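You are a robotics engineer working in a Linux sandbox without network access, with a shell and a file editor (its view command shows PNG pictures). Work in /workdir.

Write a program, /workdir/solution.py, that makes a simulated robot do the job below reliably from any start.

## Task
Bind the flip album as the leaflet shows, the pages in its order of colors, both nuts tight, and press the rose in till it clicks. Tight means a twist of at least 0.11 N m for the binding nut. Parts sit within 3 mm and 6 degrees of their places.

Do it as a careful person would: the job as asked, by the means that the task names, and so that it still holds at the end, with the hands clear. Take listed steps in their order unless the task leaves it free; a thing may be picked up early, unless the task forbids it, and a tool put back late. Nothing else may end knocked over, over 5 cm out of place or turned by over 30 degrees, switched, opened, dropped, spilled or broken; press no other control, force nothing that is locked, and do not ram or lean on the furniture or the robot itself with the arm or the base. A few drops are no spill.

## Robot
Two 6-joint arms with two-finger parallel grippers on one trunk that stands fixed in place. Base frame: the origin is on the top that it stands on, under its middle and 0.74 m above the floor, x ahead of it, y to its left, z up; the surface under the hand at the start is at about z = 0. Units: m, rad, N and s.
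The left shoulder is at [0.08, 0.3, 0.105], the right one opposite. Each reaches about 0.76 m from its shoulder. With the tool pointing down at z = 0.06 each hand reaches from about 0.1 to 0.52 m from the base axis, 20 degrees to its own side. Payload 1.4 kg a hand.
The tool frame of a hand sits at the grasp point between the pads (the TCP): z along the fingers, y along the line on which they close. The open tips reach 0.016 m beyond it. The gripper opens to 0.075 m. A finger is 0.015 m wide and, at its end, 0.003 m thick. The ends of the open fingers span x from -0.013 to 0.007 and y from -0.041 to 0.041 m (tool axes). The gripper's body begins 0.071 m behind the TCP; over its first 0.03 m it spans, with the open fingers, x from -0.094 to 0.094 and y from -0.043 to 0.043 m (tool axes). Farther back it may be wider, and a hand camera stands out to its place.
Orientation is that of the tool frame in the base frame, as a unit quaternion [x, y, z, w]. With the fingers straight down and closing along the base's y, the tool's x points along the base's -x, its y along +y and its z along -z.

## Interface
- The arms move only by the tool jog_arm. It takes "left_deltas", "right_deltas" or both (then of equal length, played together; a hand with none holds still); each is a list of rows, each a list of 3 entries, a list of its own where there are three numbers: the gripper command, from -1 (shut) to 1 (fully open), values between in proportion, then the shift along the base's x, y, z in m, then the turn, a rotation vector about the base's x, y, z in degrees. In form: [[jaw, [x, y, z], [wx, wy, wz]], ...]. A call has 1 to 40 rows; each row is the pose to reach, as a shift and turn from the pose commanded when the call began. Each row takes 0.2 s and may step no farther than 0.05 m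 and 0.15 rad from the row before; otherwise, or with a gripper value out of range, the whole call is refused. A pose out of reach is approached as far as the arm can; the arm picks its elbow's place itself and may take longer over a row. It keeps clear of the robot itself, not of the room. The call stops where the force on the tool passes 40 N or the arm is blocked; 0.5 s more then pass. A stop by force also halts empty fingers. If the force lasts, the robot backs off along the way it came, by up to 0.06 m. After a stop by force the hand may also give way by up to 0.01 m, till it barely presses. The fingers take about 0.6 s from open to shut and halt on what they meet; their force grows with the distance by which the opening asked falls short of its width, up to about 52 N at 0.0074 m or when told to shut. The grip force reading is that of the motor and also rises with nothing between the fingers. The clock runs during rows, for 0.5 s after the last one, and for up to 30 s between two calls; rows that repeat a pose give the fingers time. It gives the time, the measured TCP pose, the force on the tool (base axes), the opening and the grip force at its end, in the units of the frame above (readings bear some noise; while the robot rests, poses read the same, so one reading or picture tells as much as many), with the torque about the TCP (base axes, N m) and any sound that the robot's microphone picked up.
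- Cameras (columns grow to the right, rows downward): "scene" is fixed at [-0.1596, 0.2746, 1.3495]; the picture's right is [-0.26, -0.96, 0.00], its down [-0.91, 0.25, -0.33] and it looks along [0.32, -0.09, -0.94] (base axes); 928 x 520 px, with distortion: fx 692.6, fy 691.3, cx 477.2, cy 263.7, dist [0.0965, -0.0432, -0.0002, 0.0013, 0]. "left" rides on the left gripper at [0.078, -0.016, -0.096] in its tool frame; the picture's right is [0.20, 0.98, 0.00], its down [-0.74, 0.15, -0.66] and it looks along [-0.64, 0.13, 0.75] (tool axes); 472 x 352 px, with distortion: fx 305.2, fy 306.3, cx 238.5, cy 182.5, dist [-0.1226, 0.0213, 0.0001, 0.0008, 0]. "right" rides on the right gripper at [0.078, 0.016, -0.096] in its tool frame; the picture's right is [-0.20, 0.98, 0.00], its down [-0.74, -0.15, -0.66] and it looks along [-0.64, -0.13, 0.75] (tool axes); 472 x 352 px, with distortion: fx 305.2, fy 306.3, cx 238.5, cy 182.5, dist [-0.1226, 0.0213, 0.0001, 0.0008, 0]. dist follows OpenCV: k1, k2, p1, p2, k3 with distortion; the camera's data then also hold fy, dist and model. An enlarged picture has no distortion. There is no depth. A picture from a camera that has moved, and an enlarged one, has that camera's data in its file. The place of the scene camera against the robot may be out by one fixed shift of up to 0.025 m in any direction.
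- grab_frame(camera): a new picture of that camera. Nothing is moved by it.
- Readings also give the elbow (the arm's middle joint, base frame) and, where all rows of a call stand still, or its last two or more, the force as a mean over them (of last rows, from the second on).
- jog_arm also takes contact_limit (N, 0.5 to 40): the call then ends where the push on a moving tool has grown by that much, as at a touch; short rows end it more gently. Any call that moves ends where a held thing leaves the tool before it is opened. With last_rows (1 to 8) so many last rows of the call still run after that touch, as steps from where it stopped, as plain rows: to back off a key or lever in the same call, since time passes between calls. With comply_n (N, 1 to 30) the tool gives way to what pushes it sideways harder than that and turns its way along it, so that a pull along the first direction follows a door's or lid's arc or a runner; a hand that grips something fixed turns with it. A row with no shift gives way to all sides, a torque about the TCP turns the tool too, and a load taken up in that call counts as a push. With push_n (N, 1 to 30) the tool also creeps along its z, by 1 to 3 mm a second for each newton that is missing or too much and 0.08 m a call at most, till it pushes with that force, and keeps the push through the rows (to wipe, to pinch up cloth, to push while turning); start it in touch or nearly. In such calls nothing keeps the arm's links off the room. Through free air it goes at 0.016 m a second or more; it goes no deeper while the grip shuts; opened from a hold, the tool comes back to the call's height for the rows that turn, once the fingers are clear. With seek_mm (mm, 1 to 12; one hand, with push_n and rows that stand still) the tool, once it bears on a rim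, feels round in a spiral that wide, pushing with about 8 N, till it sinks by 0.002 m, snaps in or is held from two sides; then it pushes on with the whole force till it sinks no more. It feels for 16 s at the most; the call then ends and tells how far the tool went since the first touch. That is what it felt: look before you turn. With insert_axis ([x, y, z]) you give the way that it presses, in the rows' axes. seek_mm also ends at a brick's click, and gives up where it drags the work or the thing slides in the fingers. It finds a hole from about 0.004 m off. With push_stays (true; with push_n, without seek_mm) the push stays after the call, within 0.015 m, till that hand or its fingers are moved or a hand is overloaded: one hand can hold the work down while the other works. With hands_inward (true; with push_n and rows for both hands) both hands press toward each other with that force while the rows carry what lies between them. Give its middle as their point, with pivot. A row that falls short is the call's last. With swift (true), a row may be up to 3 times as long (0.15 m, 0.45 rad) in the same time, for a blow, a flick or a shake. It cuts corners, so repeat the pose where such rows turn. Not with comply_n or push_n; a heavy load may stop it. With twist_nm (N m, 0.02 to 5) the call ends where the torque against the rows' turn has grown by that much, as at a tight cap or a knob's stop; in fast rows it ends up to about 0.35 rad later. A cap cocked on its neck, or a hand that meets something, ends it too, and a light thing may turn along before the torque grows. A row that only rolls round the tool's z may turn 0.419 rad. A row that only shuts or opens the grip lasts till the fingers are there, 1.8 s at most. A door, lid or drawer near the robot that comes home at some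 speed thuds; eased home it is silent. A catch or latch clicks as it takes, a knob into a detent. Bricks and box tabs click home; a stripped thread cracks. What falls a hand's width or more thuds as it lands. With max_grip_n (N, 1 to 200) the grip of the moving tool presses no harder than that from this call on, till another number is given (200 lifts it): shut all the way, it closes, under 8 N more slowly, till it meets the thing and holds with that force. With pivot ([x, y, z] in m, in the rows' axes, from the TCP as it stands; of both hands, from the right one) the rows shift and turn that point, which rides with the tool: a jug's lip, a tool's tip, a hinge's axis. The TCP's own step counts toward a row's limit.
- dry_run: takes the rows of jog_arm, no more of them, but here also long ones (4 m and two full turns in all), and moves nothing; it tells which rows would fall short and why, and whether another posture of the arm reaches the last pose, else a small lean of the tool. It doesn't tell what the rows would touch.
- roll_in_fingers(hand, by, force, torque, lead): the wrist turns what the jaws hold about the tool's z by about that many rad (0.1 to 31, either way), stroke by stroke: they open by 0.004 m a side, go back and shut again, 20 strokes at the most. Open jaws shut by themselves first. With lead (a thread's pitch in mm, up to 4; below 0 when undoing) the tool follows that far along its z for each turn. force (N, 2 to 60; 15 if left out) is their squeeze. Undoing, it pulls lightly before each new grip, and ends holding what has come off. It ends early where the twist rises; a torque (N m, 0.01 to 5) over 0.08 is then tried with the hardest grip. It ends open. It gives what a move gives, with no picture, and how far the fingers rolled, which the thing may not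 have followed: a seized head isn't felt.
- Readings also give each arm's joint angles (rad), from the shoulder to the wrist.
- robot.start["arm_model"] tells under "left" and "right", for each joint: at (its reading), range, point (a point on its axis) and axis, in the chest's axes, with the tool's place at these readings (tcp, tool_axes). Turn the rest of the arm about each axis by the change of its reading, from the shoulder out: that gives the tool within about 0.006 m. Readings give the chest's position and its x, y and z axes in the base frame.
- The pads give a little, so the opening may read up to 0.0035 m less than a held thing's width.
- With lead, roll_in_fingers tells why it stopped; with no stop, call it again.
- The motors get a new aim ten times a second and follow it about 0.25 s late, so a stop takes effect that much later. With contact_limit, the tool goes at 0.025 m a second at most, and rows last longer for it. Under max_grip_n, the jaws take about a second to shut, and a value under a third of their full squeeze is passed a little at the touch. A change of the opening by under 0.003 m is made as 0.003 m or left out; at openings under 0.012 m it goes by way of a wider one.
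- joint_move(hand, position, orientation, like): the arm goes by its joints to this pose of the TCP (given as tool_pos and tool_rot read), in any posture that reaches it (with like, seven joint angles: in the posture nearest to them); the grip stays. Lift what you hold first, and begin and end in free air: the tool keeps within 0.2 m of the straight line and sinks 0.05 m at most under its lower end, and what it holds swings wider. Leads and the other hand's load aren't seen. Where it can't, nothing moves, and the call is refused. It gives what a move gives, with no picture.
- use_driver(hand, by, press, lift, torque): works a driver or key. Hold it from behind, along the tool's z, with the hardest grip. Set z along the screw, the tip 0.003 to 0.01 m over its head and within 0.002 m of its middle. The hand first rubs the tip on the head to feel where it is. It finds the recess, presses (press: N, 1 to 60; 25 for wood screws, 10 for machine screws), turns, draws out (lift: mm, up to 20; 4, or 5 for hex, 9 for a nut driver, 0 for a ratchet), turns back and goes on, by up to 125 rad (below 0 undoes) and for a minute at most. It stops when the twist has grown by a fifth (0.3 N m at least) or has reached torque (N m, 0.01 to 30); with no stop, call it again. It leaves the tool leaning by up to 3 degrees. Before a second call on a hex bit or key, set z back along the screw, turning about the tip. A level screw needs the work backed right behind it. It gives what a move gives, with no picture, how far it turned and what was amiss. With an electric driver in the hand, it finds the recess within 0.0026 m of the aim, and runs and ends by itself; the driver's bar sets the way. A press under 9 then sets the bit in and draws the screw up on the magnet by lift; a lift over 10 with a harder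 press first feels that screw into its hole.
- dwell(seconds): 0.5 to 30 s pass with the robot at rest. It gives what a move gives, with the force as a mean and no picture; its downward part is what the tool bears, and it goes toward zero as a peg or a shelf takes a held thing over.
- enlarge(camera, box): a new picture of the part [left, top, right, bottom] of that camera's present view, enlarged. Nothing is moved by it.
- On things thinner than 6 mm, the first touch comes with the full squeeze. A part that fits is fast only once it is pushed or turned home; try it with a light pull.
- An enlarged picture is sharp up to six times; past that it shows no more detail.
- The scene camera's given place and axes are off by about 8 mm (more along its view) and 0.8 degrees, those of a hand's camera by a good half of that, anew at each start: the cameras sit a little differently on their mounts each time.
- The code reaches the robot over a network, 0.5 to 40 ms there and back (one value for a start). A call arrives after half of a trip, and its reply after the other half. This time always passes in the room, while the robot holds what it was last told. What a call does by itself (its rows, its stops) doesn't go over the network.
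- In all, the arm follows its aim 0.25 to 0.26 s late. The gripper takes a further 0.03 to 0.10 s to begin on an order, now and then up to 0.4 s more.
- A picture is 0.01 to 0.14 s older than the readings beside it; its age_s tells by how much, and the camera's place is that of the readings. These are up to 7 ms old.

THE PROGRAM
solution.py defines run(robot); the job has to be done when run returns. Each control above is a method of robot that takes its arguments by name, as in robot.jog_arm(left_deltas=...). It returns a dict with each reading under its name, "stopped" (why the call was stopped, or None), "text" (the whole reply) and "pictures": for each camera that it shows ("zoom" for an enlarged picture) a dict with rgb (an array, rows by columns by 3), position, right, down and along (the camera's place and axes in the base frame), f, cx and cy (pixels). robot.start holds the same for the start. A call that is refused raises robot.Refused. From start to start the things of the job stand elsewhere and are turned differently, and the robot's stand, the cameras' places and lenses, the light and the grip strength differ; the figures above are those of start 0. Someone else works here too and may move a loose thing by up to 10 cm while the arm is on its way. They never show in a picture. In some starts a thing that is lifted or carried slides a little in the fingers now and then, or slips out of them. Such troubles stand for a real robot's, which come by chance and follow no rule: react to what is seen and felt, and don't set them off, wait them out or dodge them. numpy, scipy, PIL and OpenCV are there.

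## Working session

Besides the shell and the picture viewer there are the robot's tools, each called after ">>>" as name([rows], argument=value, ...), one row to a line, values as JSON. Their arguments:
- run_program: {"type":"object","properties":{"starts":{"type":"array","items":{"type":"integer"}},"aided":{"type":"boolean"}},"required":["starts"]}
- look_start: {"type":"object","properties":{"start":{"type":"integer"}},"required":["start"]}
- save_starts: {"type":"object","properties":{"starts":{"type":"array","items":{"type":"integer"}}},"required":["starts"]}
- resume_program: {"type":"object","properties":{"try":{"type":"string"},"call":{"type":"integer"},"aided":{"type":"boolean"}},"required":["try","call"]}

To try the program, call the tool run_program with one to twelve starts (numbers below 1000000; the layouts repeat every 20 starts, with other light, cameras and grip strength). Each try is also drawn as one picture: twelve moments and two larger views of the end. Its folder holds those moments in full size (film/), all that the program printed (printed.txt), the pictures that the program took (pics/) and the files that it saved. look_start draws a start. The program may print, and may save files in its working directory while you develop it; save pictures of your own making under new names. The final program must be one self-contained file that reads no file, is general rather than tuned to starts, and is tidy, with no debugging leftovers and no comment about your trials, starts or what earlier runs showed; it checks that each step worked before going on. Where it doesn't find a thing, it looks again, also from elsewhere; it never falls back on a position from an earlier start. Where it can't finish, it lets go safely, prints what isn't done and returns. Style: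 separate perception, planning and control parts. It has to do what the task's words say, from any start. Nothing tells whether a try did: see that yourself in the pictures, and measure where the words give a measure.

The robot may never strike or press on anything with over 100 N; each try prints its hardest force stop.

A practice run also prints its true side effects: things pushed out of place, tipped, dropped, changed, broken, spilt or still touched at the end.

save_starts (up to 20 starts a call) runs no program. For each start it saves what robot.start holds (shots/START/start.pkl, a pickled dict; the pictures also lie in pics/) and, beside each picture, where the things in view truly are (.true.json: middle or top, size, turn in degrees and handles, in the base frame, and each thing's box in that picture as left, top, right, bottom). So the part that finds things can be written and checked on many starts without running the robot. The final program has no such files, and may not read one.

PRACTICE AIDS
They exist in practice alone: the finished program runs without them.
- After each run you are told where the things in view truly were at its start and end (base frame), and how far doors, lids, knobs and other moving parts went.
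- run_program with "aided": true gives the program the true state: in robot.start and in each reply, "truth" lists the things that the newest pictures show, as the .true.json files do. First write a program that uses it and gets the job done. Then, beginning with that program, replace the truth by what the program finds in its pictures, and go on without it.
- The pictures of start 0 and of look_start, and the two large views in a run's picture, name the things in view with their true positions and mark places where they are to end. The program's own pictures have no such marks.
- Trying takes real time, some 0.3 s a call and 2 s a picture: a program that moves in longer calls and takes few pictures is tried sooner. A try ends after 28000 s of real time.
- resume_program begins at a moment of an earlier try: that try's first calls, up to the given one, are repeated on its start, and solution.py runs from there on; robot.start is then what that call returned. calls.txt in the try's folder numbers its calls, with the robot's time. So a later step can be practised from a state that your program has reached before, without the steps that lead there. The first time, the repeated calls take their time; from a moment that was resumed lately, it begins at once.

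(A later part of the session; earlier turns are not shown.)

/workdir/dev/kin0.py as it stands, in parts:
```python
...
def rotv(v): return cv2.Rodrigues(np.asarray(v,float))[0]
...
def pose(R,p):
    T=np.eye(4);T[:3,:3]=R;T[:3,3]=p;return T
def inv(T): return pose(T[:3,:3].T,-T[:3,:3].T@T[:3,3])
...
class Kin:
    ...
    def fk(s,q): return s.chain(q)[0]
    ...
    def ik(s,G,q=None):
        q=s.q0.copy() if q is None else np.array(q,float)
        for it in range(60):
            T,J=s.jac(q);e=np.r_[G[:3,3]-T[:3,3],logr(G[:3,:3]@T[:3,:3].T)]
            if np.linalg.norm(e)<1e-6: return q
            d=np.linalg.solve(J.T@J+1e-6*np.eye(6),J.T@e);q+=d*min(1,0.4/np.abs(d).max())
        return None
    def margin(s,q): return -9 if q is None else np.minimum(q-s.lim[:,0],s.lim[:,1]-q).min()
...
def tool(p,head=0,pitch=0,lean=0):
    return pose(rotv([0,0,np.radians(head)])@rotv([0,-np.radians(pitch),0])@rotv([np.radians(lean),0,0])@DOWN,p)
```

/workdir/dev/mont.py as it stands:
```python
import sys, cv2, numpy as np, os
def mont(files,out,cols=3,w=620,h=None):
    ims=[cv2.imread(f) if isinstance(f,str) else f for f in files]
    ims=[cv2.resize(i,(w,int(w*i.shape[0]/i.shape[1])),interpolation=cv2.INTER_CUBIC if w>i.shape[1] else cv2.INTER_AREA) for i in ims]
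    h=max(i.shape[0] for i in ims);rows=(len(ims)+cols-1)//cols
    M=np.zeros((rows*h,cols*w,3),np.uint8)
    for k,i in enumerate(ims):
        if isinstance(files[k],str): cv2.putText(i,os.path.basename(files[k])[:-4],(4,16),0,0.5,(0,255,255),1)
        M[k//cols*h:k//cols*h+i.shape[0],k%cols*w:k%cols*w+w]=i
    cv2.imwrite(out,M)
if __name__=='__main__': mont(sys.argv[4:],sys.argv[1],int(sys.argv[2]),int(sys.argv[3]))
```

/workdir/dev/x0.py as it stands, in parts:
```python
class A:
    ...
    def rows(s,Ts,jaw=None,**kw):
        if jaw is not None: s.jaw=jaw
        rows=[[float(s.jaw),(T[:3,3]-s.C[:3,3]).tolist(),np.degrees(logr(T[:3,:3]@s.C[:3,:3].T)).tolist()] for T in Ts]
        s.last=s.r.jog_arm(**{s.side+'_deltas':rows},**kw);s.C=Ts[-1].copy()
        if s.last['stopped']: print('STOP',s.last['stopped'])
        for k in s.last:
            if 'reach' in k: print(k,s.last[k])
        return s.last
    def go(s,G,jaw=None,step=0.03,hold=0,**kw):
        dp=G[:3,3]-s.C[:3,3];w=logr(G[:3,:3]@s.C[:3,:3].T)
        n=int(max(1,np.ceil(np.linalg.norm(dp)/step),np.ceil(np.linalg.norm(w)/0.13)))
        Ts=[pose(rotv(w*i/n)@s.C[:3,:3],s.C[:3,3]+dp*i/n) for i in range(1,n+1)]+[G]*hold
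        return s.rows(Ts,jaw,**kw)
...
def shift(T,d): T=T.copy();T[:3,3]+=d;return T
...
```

View /workdir/v/a.png

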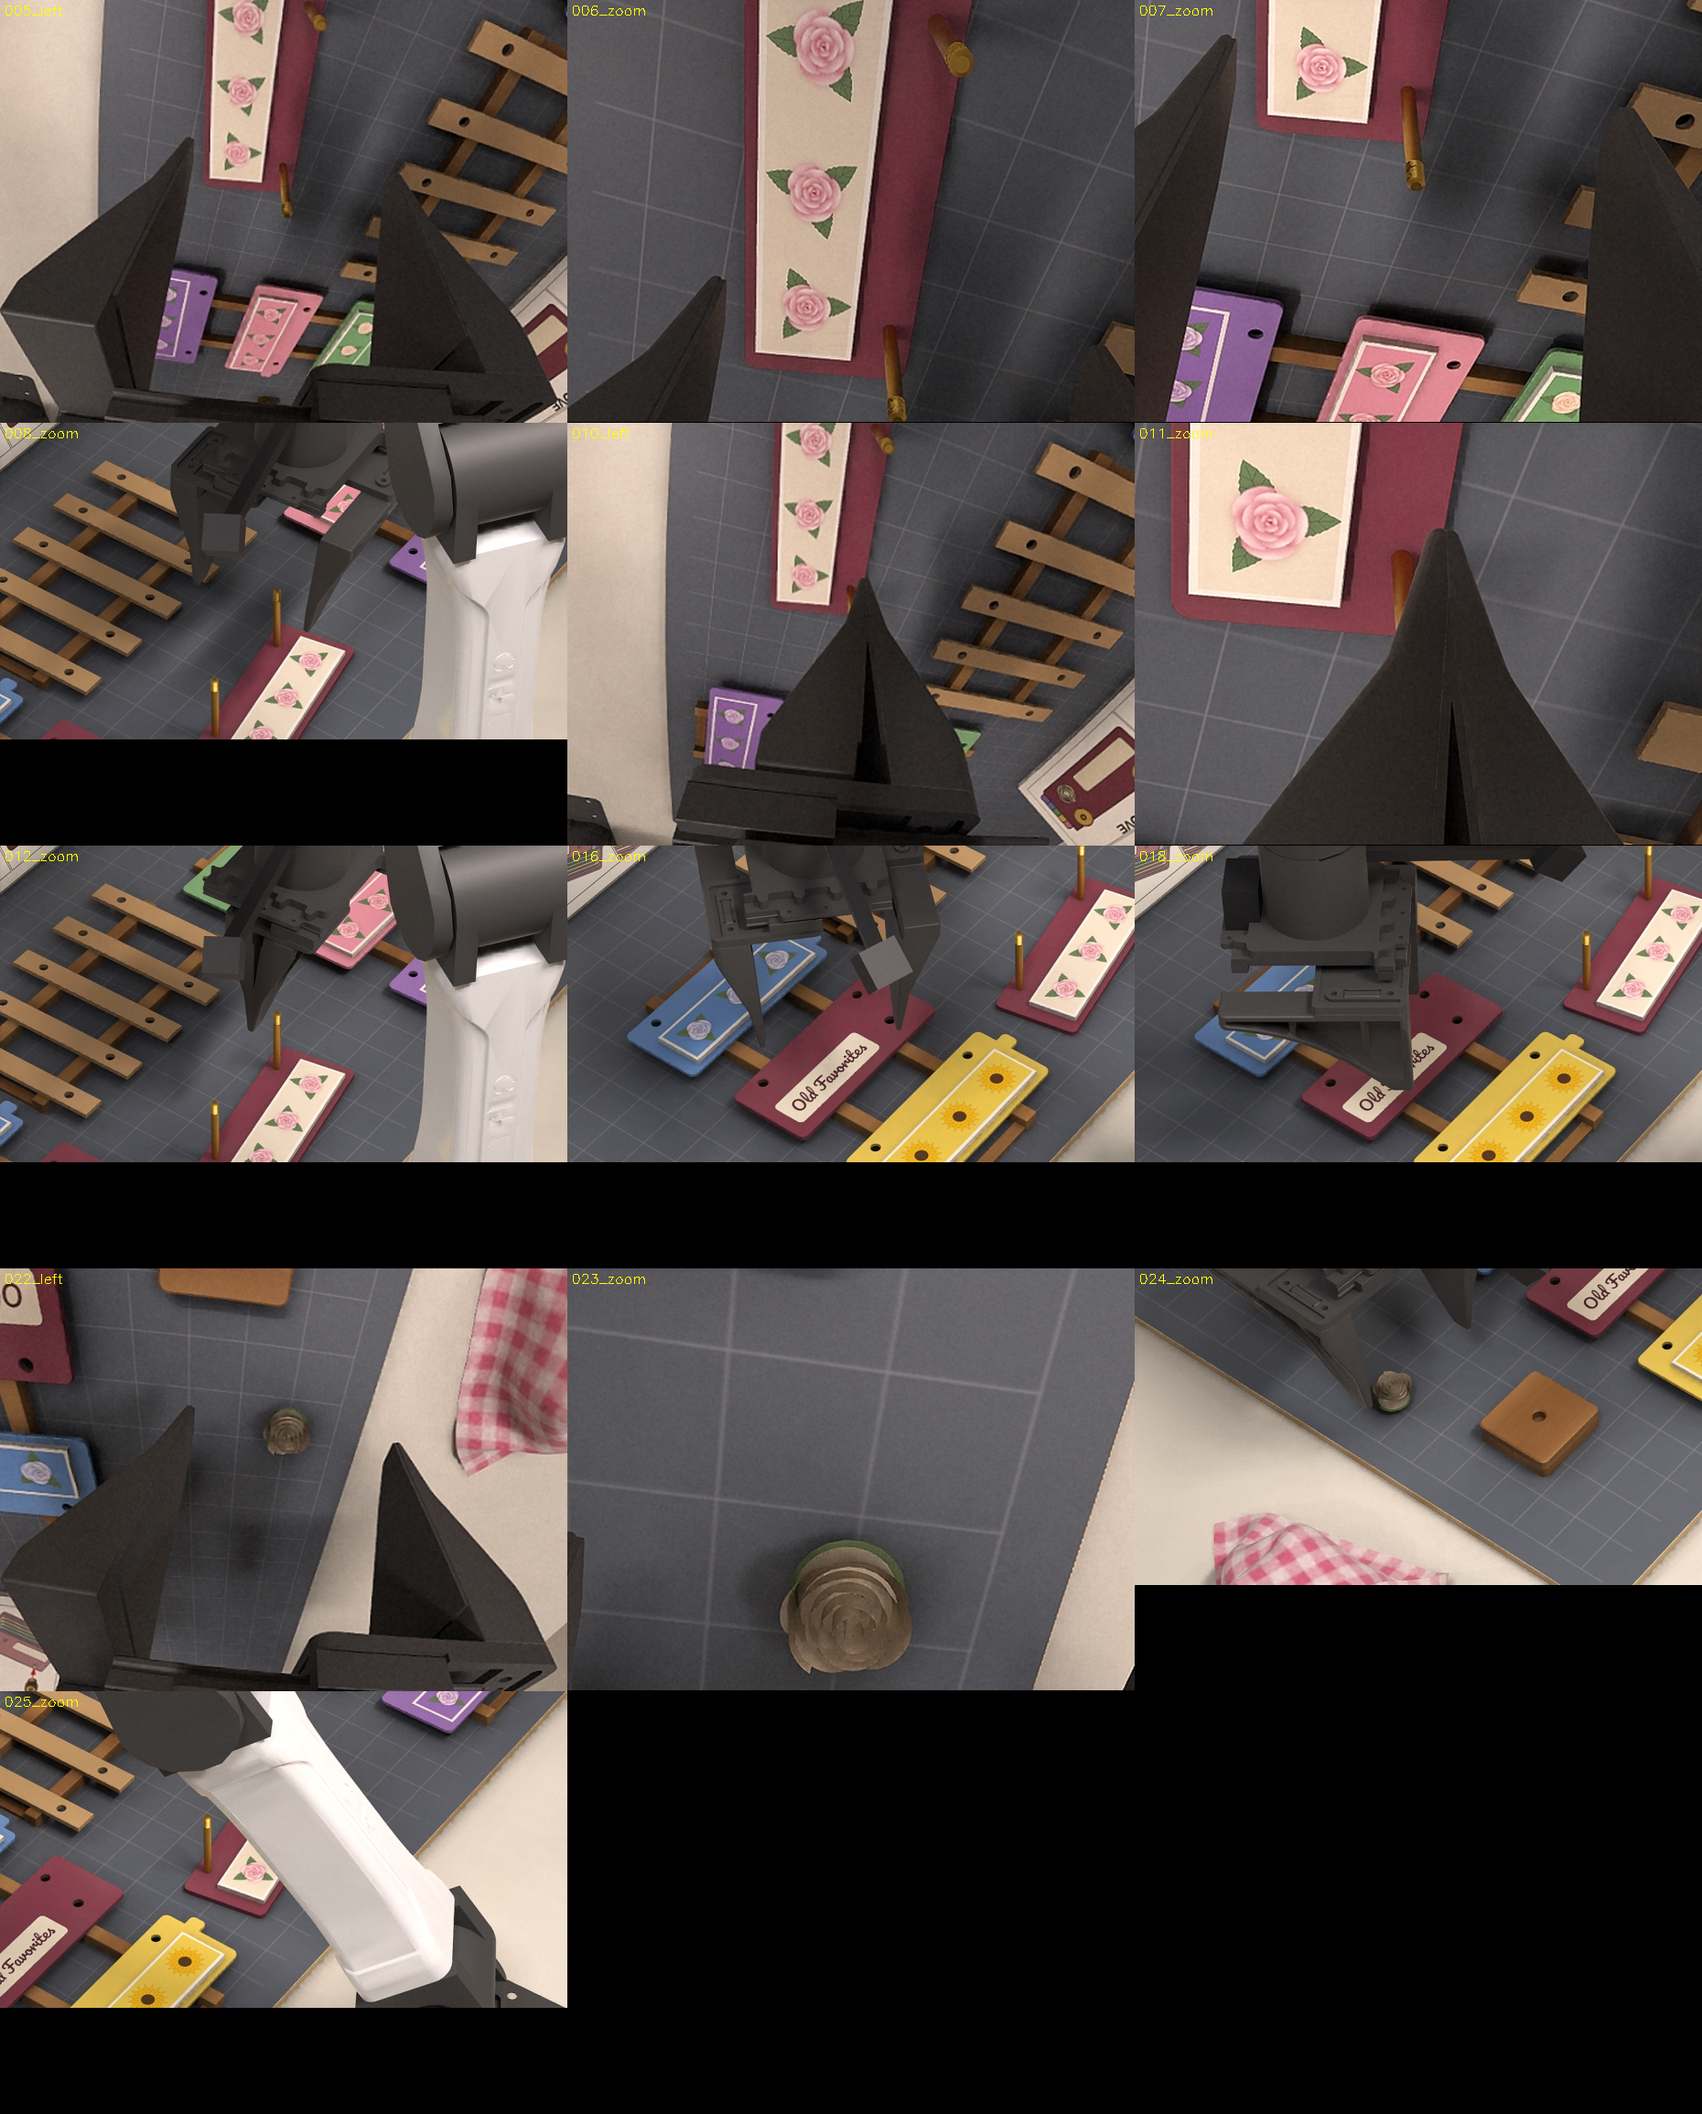

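```bash
cd /workdir; cat > dev/rect.py <<'E'
import cv2, numpy as np, json
def load(f):
    j=json.load(open(f+'.json'));j['rgb']=cv2.imread(f+'.png');return j
def rect(p,c,yaw,z,W=0.16,H=0.08,res=0.0002):
    u,v=np.meshgrid(np.arange(-W/2,W/2,res),-np.arange(-H/2,H/2,res));a=np.radians(yaw)
    P=np.stack([c[0]+u*np.cos(a)-v*np.sin(a),c[1]+u*np.sin(a)+v*np.cos(a),z+0*u],-1)-p['position']
    x=p['cx']+p['f']*(P@p['right'])/(P@p['along']);y=p['cy']+p['f']*(P@p['down'])/(P@p['along'])
    return cv2.remap(p['rgb'],x.astype('f'),y.astype('f'),cv2.INTER_CUBIC)
E
python3 - <<'E'
import sys; sys.path.insert(0,'dev')
from rect import *
d='runs/003_start18/pics/'
o=np.array([0.0,0.0])
ims=[rect(load(d+'008_zoom'),[0.29,-0.069],-90,0.018,0.2,0.3,0.0004),rect(load(d+'007_zoom'),[0.29,0.305],-90,0.018,0.2,0.3,0.0004)]
cv2.imwrite('v/a.png',np.hstack(ims))
E
```

```text
(no output)
```

View /workdir/v/a.png

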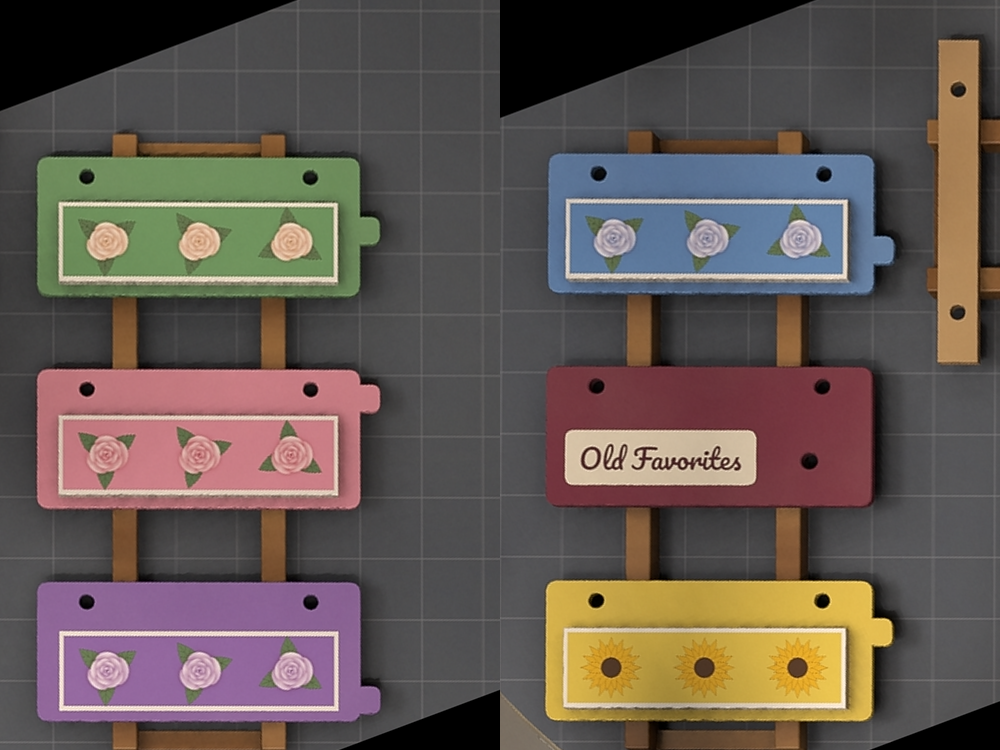

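```bash
cd /workdir; python3 dev/mont.py v/a.png 5 300 $(for s in $(seq 0 19); do echo shots/$s/pics/000_left.png; done); python3 - <<'E'
import pickle, numpy as np, sys
sys.path.insert(0,'dev')
from kin0 import *
np.set_printoptions(suppress=True,linewidth=200,precision=4)
for s in range(0,20,4):
    d=pickle.load(open(f'shots/{s}/start.pkl','rb'))
    for side in('left','right'):
        p=d['pictures'][side];T=pose(Rot.from_quat(d[side+'_tool_rot']).as_matrix(),d[side+'_tool_pos'])
        C=pose(np.array([p['right'],p['down'],p['along']]).T,p['position']);X=inv(T)@C
        print(s,side,X[:3,3],X[:3,0],X[:3,2],p['f'],p['fy'],p['cx'],p['cy'],p['dist'])
E
```

```text
0 left [ 0.0776 -0.0172 -0.096 ] [ 0.2037  0.979  -0.0021] [-0.6416  0.1351  0.755 ] 305.2 306.3 238.5 182.5 [-0.1226  0.0213  0.0001  0.0008  0.    ]
0 right [ 0.0779  0.0151 -0.0961] [-0.203   0.9792 -0.0006] [-0.6424 -0.1326  0.7548] 305.2 306.3 238.5 182.5 [-0.1226  0.0213  0.0001  0.0008  0.    ]
4 left [ 0.0782 -0.017  -0.0961] [ 0.2013  0.9795 -0.0002] [-0.644   0.1325  0.7534] 305.2 306.3 238.5 182.5 [-0.1226  0.0213  0.0001  0.0008  0.    ]
4 right [ 0.079   0.0154 -0.0964] [-0.2024  0.9793 -0.0008] [-0.643  -0.1324  0.7544] 305.2 306.3 238.5 182.5 [-0.1226  0.0213  0.0001  0.0008  0.    ]
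8 left [ 0.0786 -0.0168 -0.0959] [0.2018 0.9794 0.0015] [-0.6447  0.1317  0.7531] 305.2 306.3 238.5 182.5 [-0.1226  0.0213  0.0001  0.0008  0.    ]
8 right [ 0.0787  0.0154 -0.0962] [-0.2026  0.9792 -0.0006] [-0.6441 -0.1328  0.7533] 305.2 306.3 238.5 182.5 [-0.1226  0.0213  0.0001  0.0008  0.    ]
12 left [ 0.0779 -0.0163 -0.0955] [0.2025 0.9792 0.0003] [-0.6425  0.1326  0.7546] 305.2 306.3 238.5 182.5 [-0.1226  0.0213  0.0001  0.0008  0.    ]
12 right [ 0.0777  0.0156 -0.0961] [-0.2022  0.9794  0.002 ] [-0.6429 -0.1344  0.7541] 305.2 306.3 238.5 182.5 [-0.1226  0.0213  0.0001  0.0008  0.    ]
16 left [ 0.0788 -0.0158 -0.0955] [0.2037 0.979  0.0004] [-0.644   0.1337  0.7532] 305.2 306.3 238.5 182.5 [-0.1226  0.0213  0.0001  0.0008  0.    ]
16 right [ 0.079   0.0176 -0.096 ] [-0.2014  0.9795  0.0003] [-0.6448 -0.1328  0.7527] 305.2 306.3 238.5 182.5 [-0.1226  0.0213  0.0001  0.0008  0.    ]
```

View /workdir/v/a.png

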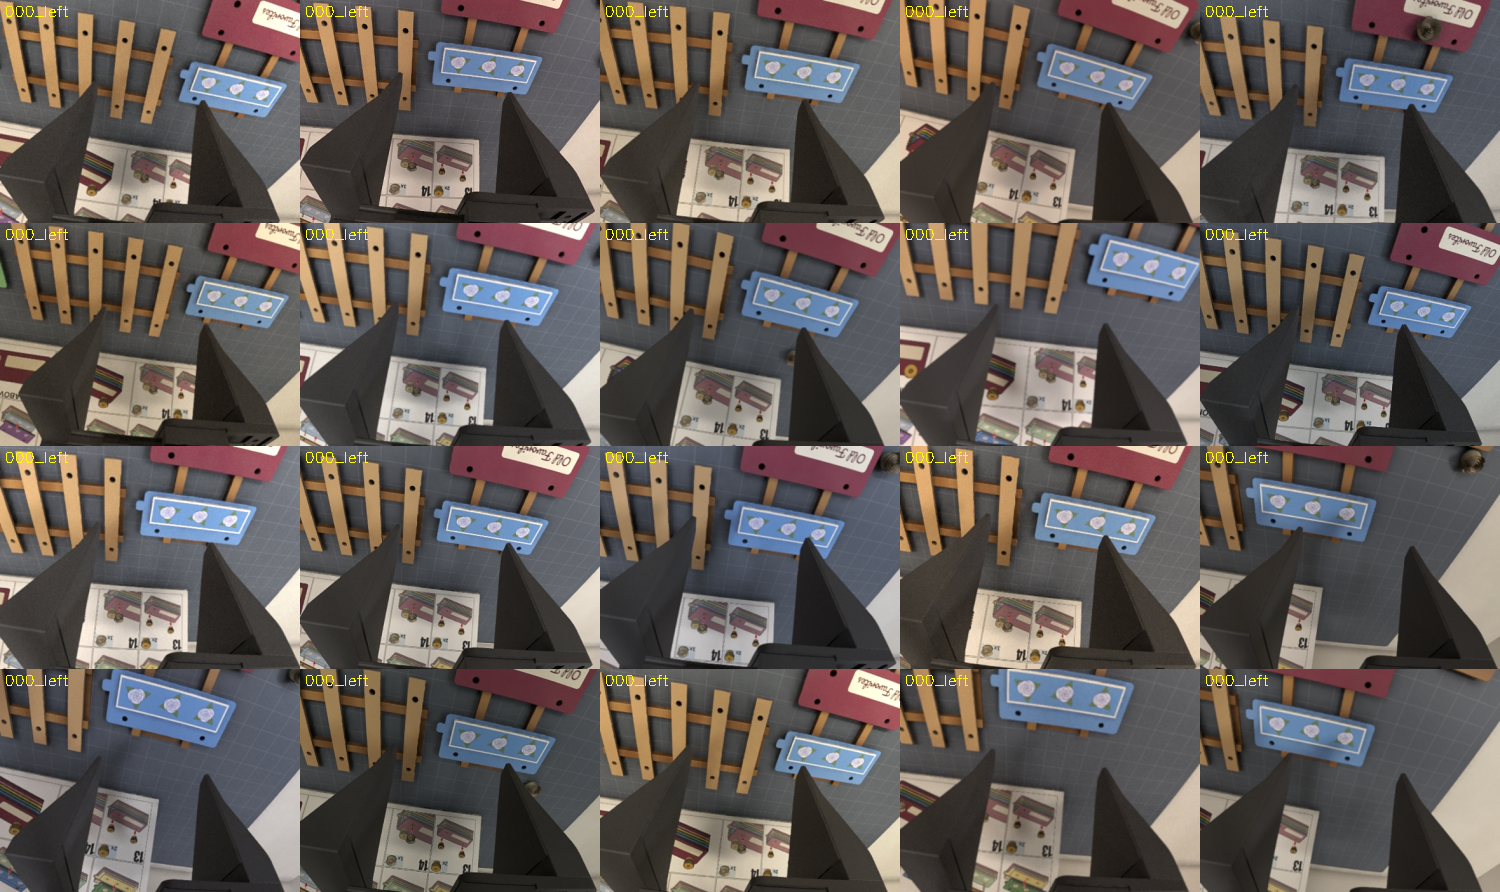

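```bash
cd /workdir; cat > dev/e3.py <<'E'
import pickle
def run(robot):
    L=A(robot,'left')
    out=[]
    def rec(r,cam,tag):
        out.append(dict(tag=tag,pic=r['pictures'][cam],last={k:v for k,v in L.last.items() if k!='pictures'},C=L.C.copy()))
    def look(tag): rec(robot.grab_frame(camera='left'),'left',tag)
    th=robot.start['truth']
    fc=np.array([t['centre'] for t in th if t['name']=='front cover'][0])
    rng=np.random.default_rng(0)
    def see(c,head,pitch,lean,d,tag):
        T=tool([0,0,0],head,pitch,lean)
        cam=T[:3,:3]@np.array([0.078,-0.016,-0.096]);ray=T[:3,:3]@np.array([-0.46,0.1,0.88])
        T[:3,3]=c-ray*d-cam
        q=L.K.ik(T,L.q())
        if L.K.margin(q)<0.04 or T[2,3]<0.085: return
        q0=L.K.ik(L.C,L.q());n=int(np.abs(q-q0).max()/0.09)+2
        Ts=[L.K.fk(q0+(q-q0)*i/n) for i in range(1,n+1)]
        for k in range(0,n,38): L.rows(Ts[k:k+38])
        look(tag);return True
    L.go(tool([0.33,0.3,0.13]))
    for c,heads in [(fc+[-0.04,0,0],(100,70,35,0,-35,-70,-95)),(fc+[-0.06,-0.2,0],(-130,-90,-45,0,45)),(fc+[-0.04,-0.37,0],(30,-10,-50,-90,-130))]:
        for h in heads:
            for k in range(3):
                for tr in range(10):
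                    if see(c+np.r_[rng.uniform(-.02,.02,2),0],h,rng.uniform(-15,12)*(k>0),rng.uniform(-15,15)*(k>0 or tr>3),rng.uniform(0.19,0.24),'cal'): break
    see(fc+[-0.086,0,0],-90,0,0,0.19,'cal')
    B=L.C.copy()
    for ax in range(3):
        for sg in (1,-1):
            e=np.zeros(3);e[ax]=sg*0.015
            L.go(shift(B,e));L.go(B);look('hys')
    for ax in range(3):
        for sg in (1,-1):
            e=np.zeros(3);e[ax]=sg*0.08
            L.go(pose(rotv(e)@B[:3,:3],B[:3,3]));L.go(B);look('hys')
    L.go(tool([0.2,0.42,0.12],0));L.go(tool([0.12,0.55,0.10],60));L.go(tool([0.12,0.55,0.06],120))
    for j in (1,0.5,0,-0.5,-1):
        L.go(L.C,jaw=j,hold=3);look('fing');rec(robot.enlarge(camera='left',box=[120,90,360,270]),'zoom','fingz')
    pickle.dump(dict(out=out,start={k:v for k,v in robot.start.items()}),open('out.pkl','wb'))
E
cat dev/kin0.py dev/x0.py dev/e3.py > solution.py
```

```text
(no output)
```

>>> run_program(starts=[1,12,16], aided=true)

```text
start 1: the program ran to its end; ended at 126 s after 159 calls; force stops 0; side effects: none; picture: runs/006_start1/film.png
truly, at the start (base frame, m): back cover middle [0.273, 0.188, 0.033], turned -81.0 degrees; spacer strip middle [0.435, 0.249, 0.017], turned -1.0 degrees; album page middle [0.335, -0.024, 0.019], turned -91.0 degrees; spacer strip middle [0.434, 0.206, 0.017], turned -1.0 degrees; album page middle [0.256, 0.347, 0.019], turned -91.0 degrees; spacer strip middle [0.433, 0.163, 0.017], turned -1.0 degrees; album page middle [0.421, -0.026, 0.019], turned -91.0 degrees; spacer strip middle [0.433, 0.12, 0.017], turned -1.0 degrees; album page middle [0.428, 0.344, 0.019], turned -91.0 degrees; spacer strip middle [0.432, 0.077, 0.017], turned -1.0 degrees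; album page middle [0.249, -0.023, 0.017], turned -91.0 degrees; front cover middle [0.342, 0.35, 0.017], turned -91.0 degrees; binding nut middle [0.368, -0.17, 0.015], turned 46.0 degrees; binding nut middle [0.204, -0.192, 0.015], turned -62.0 degrees; paper rose middle [0.387, 0.513, 0.016], turned -135.0 degrees; page rest middle [0.342, 0.35, 0.011], turned -91.0 degrees
truly, at the end (base frame, m): spacer strip middle [0.435, 0.249, 0.017], turned -1.0 degrees; album page middle [0.335, -0.024, 0.019], turned -91.0 degrees; spacer strip middle [0.434, 0.206, 0.017], turned -1.0 degrees; spacer strip middle [0.433, 0.163, 0.017], turned -1.0 degrees; album page middle [0.421, -0.026, 0.019], turned -91.0 degrees; spacer strip middle [0.433, 0.12, 0.017], turned -1.0 degrees; album page middle [0.428, 0.344, 0.019], turned -91.0 degrees; spacer strip middle [0.432, 0.077, 0.017], turned -1.0 degrees; album page middle [0.249, -0.023, 0.017], turned -91.0 degrees; front cover middle [0.342, 0.35, 0.017], turned -91.0 degrees; binding nut middle [0.368, -0.17, 0.015], turned 46.0 degrees; binding nut middle [0.204, -0.192, 0.015], turned -62.0 degrees; paper rose middle [0.387, 0.513, 0.016], turned -135.0 degrees; rose holder middle [0.305, 0.48, 0.013], turned -91.0 degrees; gingham middle [0.298, 0.714, 0.024], its own corners [[0.328, 0.811, 0.003], [0.226, 0.751, 0.001], [0.268, 0.774, 0.027], [0.417, 0.631, 0.001]], 22% lying open; page rest middle [0.342, 0.35, 0.011], turned -91.0 degrees

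start 12: the program ran to its end; ended at 130 s after 159 calls; force stops 0; side effects: none; picture: runs/006_start12/film.png
truly, at the start (base frame, m): back cover middle [0.278, 0.164, 0.033], turned -72.0 degrees; spacer strip middle [0.443, 0.248, 0.017], turned -1.0 degrees; album page middle [0.342, -0.025, 0.019], turned -91.0 degrees; spacer strip middle [0.442, 0.205, 0.017], turned -1.0 degrees; album page middle [0.264, 0.347, 0.019], turned -91.0 degrees; spacer strip middle [0.441, 0.162, 0.017], turned -1.0 degrees; album page middle [0.428, -0.027, 0.019], turned -91.0 degrees; spacer strip middle [0.44, 0.119, 0.017], turned -1.0 degrees; album page middle [0.436, 0.343, 0.019], turned -91.0 degrees; spacer strip middle [0.439, 0.076, 0.017], turned -1.0 degrees; album page middle [0.256, -0.023, 0.017], turned -91.0 degrees; front cover middle [0.35, 0.349, 0.017], turned -91.0 degrees; binding nut middle [0.313, -0.169, 0.015], turned -33.0 degrees; binding nut middle [0.207, -0.183, 0.015], turned -75.0 degrees; paper rose middle [0.336, 0.432, 0.016], turned -133.0 degrees; page rest middle [0.35, 0.349, 0.011], turned -91.0 degrees
truly, at the end (base frame, m): back cover middle [0.278, 0.164, 0.033], turned -72.0 degrees; spacer strip middle [0.443, 0.248, 0.017], turned -1.0 degrees; album page middle [0.342, -0.025, 0.019], turned -91.0 degrees; spacer strip middle [0.442, 0.205, 0.017], turned -1.0 degrees; album page middle [0.264, 0.347, 0.019], turned -91.0 degrees; spacer strip middle [0.441, 0.162, 0.017], turned -1.0 degrees; album page middle [0.428, -0.027, 0.019], turned -91.0 degrees; spacer strip middle [0.44, 0.119, 0.017], turned -1.0 degrees; album page middle [0.436, 0.343, 0.019], turned -91.0 degrees;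 spacer strip middle [0.439, 0.076, 0.017], turned -1.0 degrees; album page middle [0.256, -0.023, 0.017], turned -91.0 degrees; front cover middle [0.35, 0.349, 0.017], turned -91.0 degrees; binding nut middle [0.313, -0.169, 0.015], turned -33.0 degrees; binding nut middle [0.207, -0.183, 0.015], turned -75.0 degrees; paper rose middle [0.336, 0.432, 0.016], turned -133.0 degrees; rose holder middle [0.313, 0.48, 0.013], turned -91.0 degrees

start 16: the program ran to its end; ended at 125 s after 159 calls; force stops 0; side effects: none; picture: runs/006_start16/film.png
truly, at the start (base frame, m): back cover middle [0.262, 0.189, 0.033], turned -143.0 degrees; spacer strip middle [0.435, 0.256, 0.017], turned 0.0 degrees; album page middle [0.34, -0.019, 0.019], turned -90.0 degrees; spacer strip middle [0.435, 0.213, 0.017], turned 0.0 degrees; album page middle [0.254, 0.351, 0.019], turned -90.0 degrees; spacer strip middle [0.435, 0.17, 0.017], turned 0.0 degrees; album page middle [0.426, -0.019, 0.019], turned -90.0 degrees; spacer strip middle [0.435, 0.127, 0.017], turned 0.0 degrees; album page middle [0.426, 0.351, 0.019], turned -90.0 degrees; spacer strip middle [0.435, 0.084, 0.017], turned 0.0 degrees; album page middle [0.254, -0.019, 0.017], turned -90.0 degrees; front cover middle [0.34, 0.355, 0.017], turned -90.0 degrees; binding nut middle [0.283, -0.182, 0.015], turned -130.0 degrees; binding nut middle [0.354, -0.193, 0.015], turned 125.0 degrees; paper rose middle [0.48, 0.43, 0.016], turned 75.0 degrees; page rest middle [0.34, 0.355, 0.011], turned -90.0 degrees
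truly, at the end (base frame, m): back cover middle [0.262, 0.189, 0.033], turned -143.0 degrees; spacer strip middle [0.435, 0.256, 0.017], turned 0.0 degrees; album page middle [0.34, -0.019, 0.019], turned -90.0 degrees; spacer strip middle [0.435, 0.213, 0.017], turned 0.0 degrees; album page middle [0.254, 0.351, 0.019], turned -90.0 degrees; spacer strip middle [0.435, 0.17, 0.017], turned 0.0 degrees; album page middle [0.426, -0.019, 0.019], turned -90.0 degrees; spacer strip middle [0.435, 0.127, 0.017], turned 0.0 degrees; album page middle [0.426, 0.351, 0.019], turned -90.0 degrees; spacer strip middle [0.435, 0.084, 0.017], turned 0.0 degrees; album page middle [0.254, -0.019, 0.017], turned -90.0 degrees; front cover middle [0.34, 0.355, 0.017], turned -90.0 degrees; binding nut middle [0.354, -0.193, 0.015], turned 125.0 degrees; paper rose middle [0.48, 0.43, 0.016], turned 75.0 degrees; rose holder middle [0.3, 0.485, 0.013], turned -90.0 degrees; gingham middle [0.298, 0.714, 0.024], its own corners [[0.328, 0.811, 0.003], [0.226, 0.751, 0.001], [0.268, 0.774, 0.027], [0.417, 0.631, 0.001]], 22% lying open
```

```bash
cd /workdir; for d in $(ls -d runs/* | tail -3); do cat $d/printed.txt | cut -c1-220; ls $d/pics/*png | wc -l; done; python3 dev/mont.py v/a.png 4 400 $(ls $d/pics/*png | tail -n 10) $(ls $d/pics/*png | tail -n +10| head -2)
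```

```text
77
77
77
```

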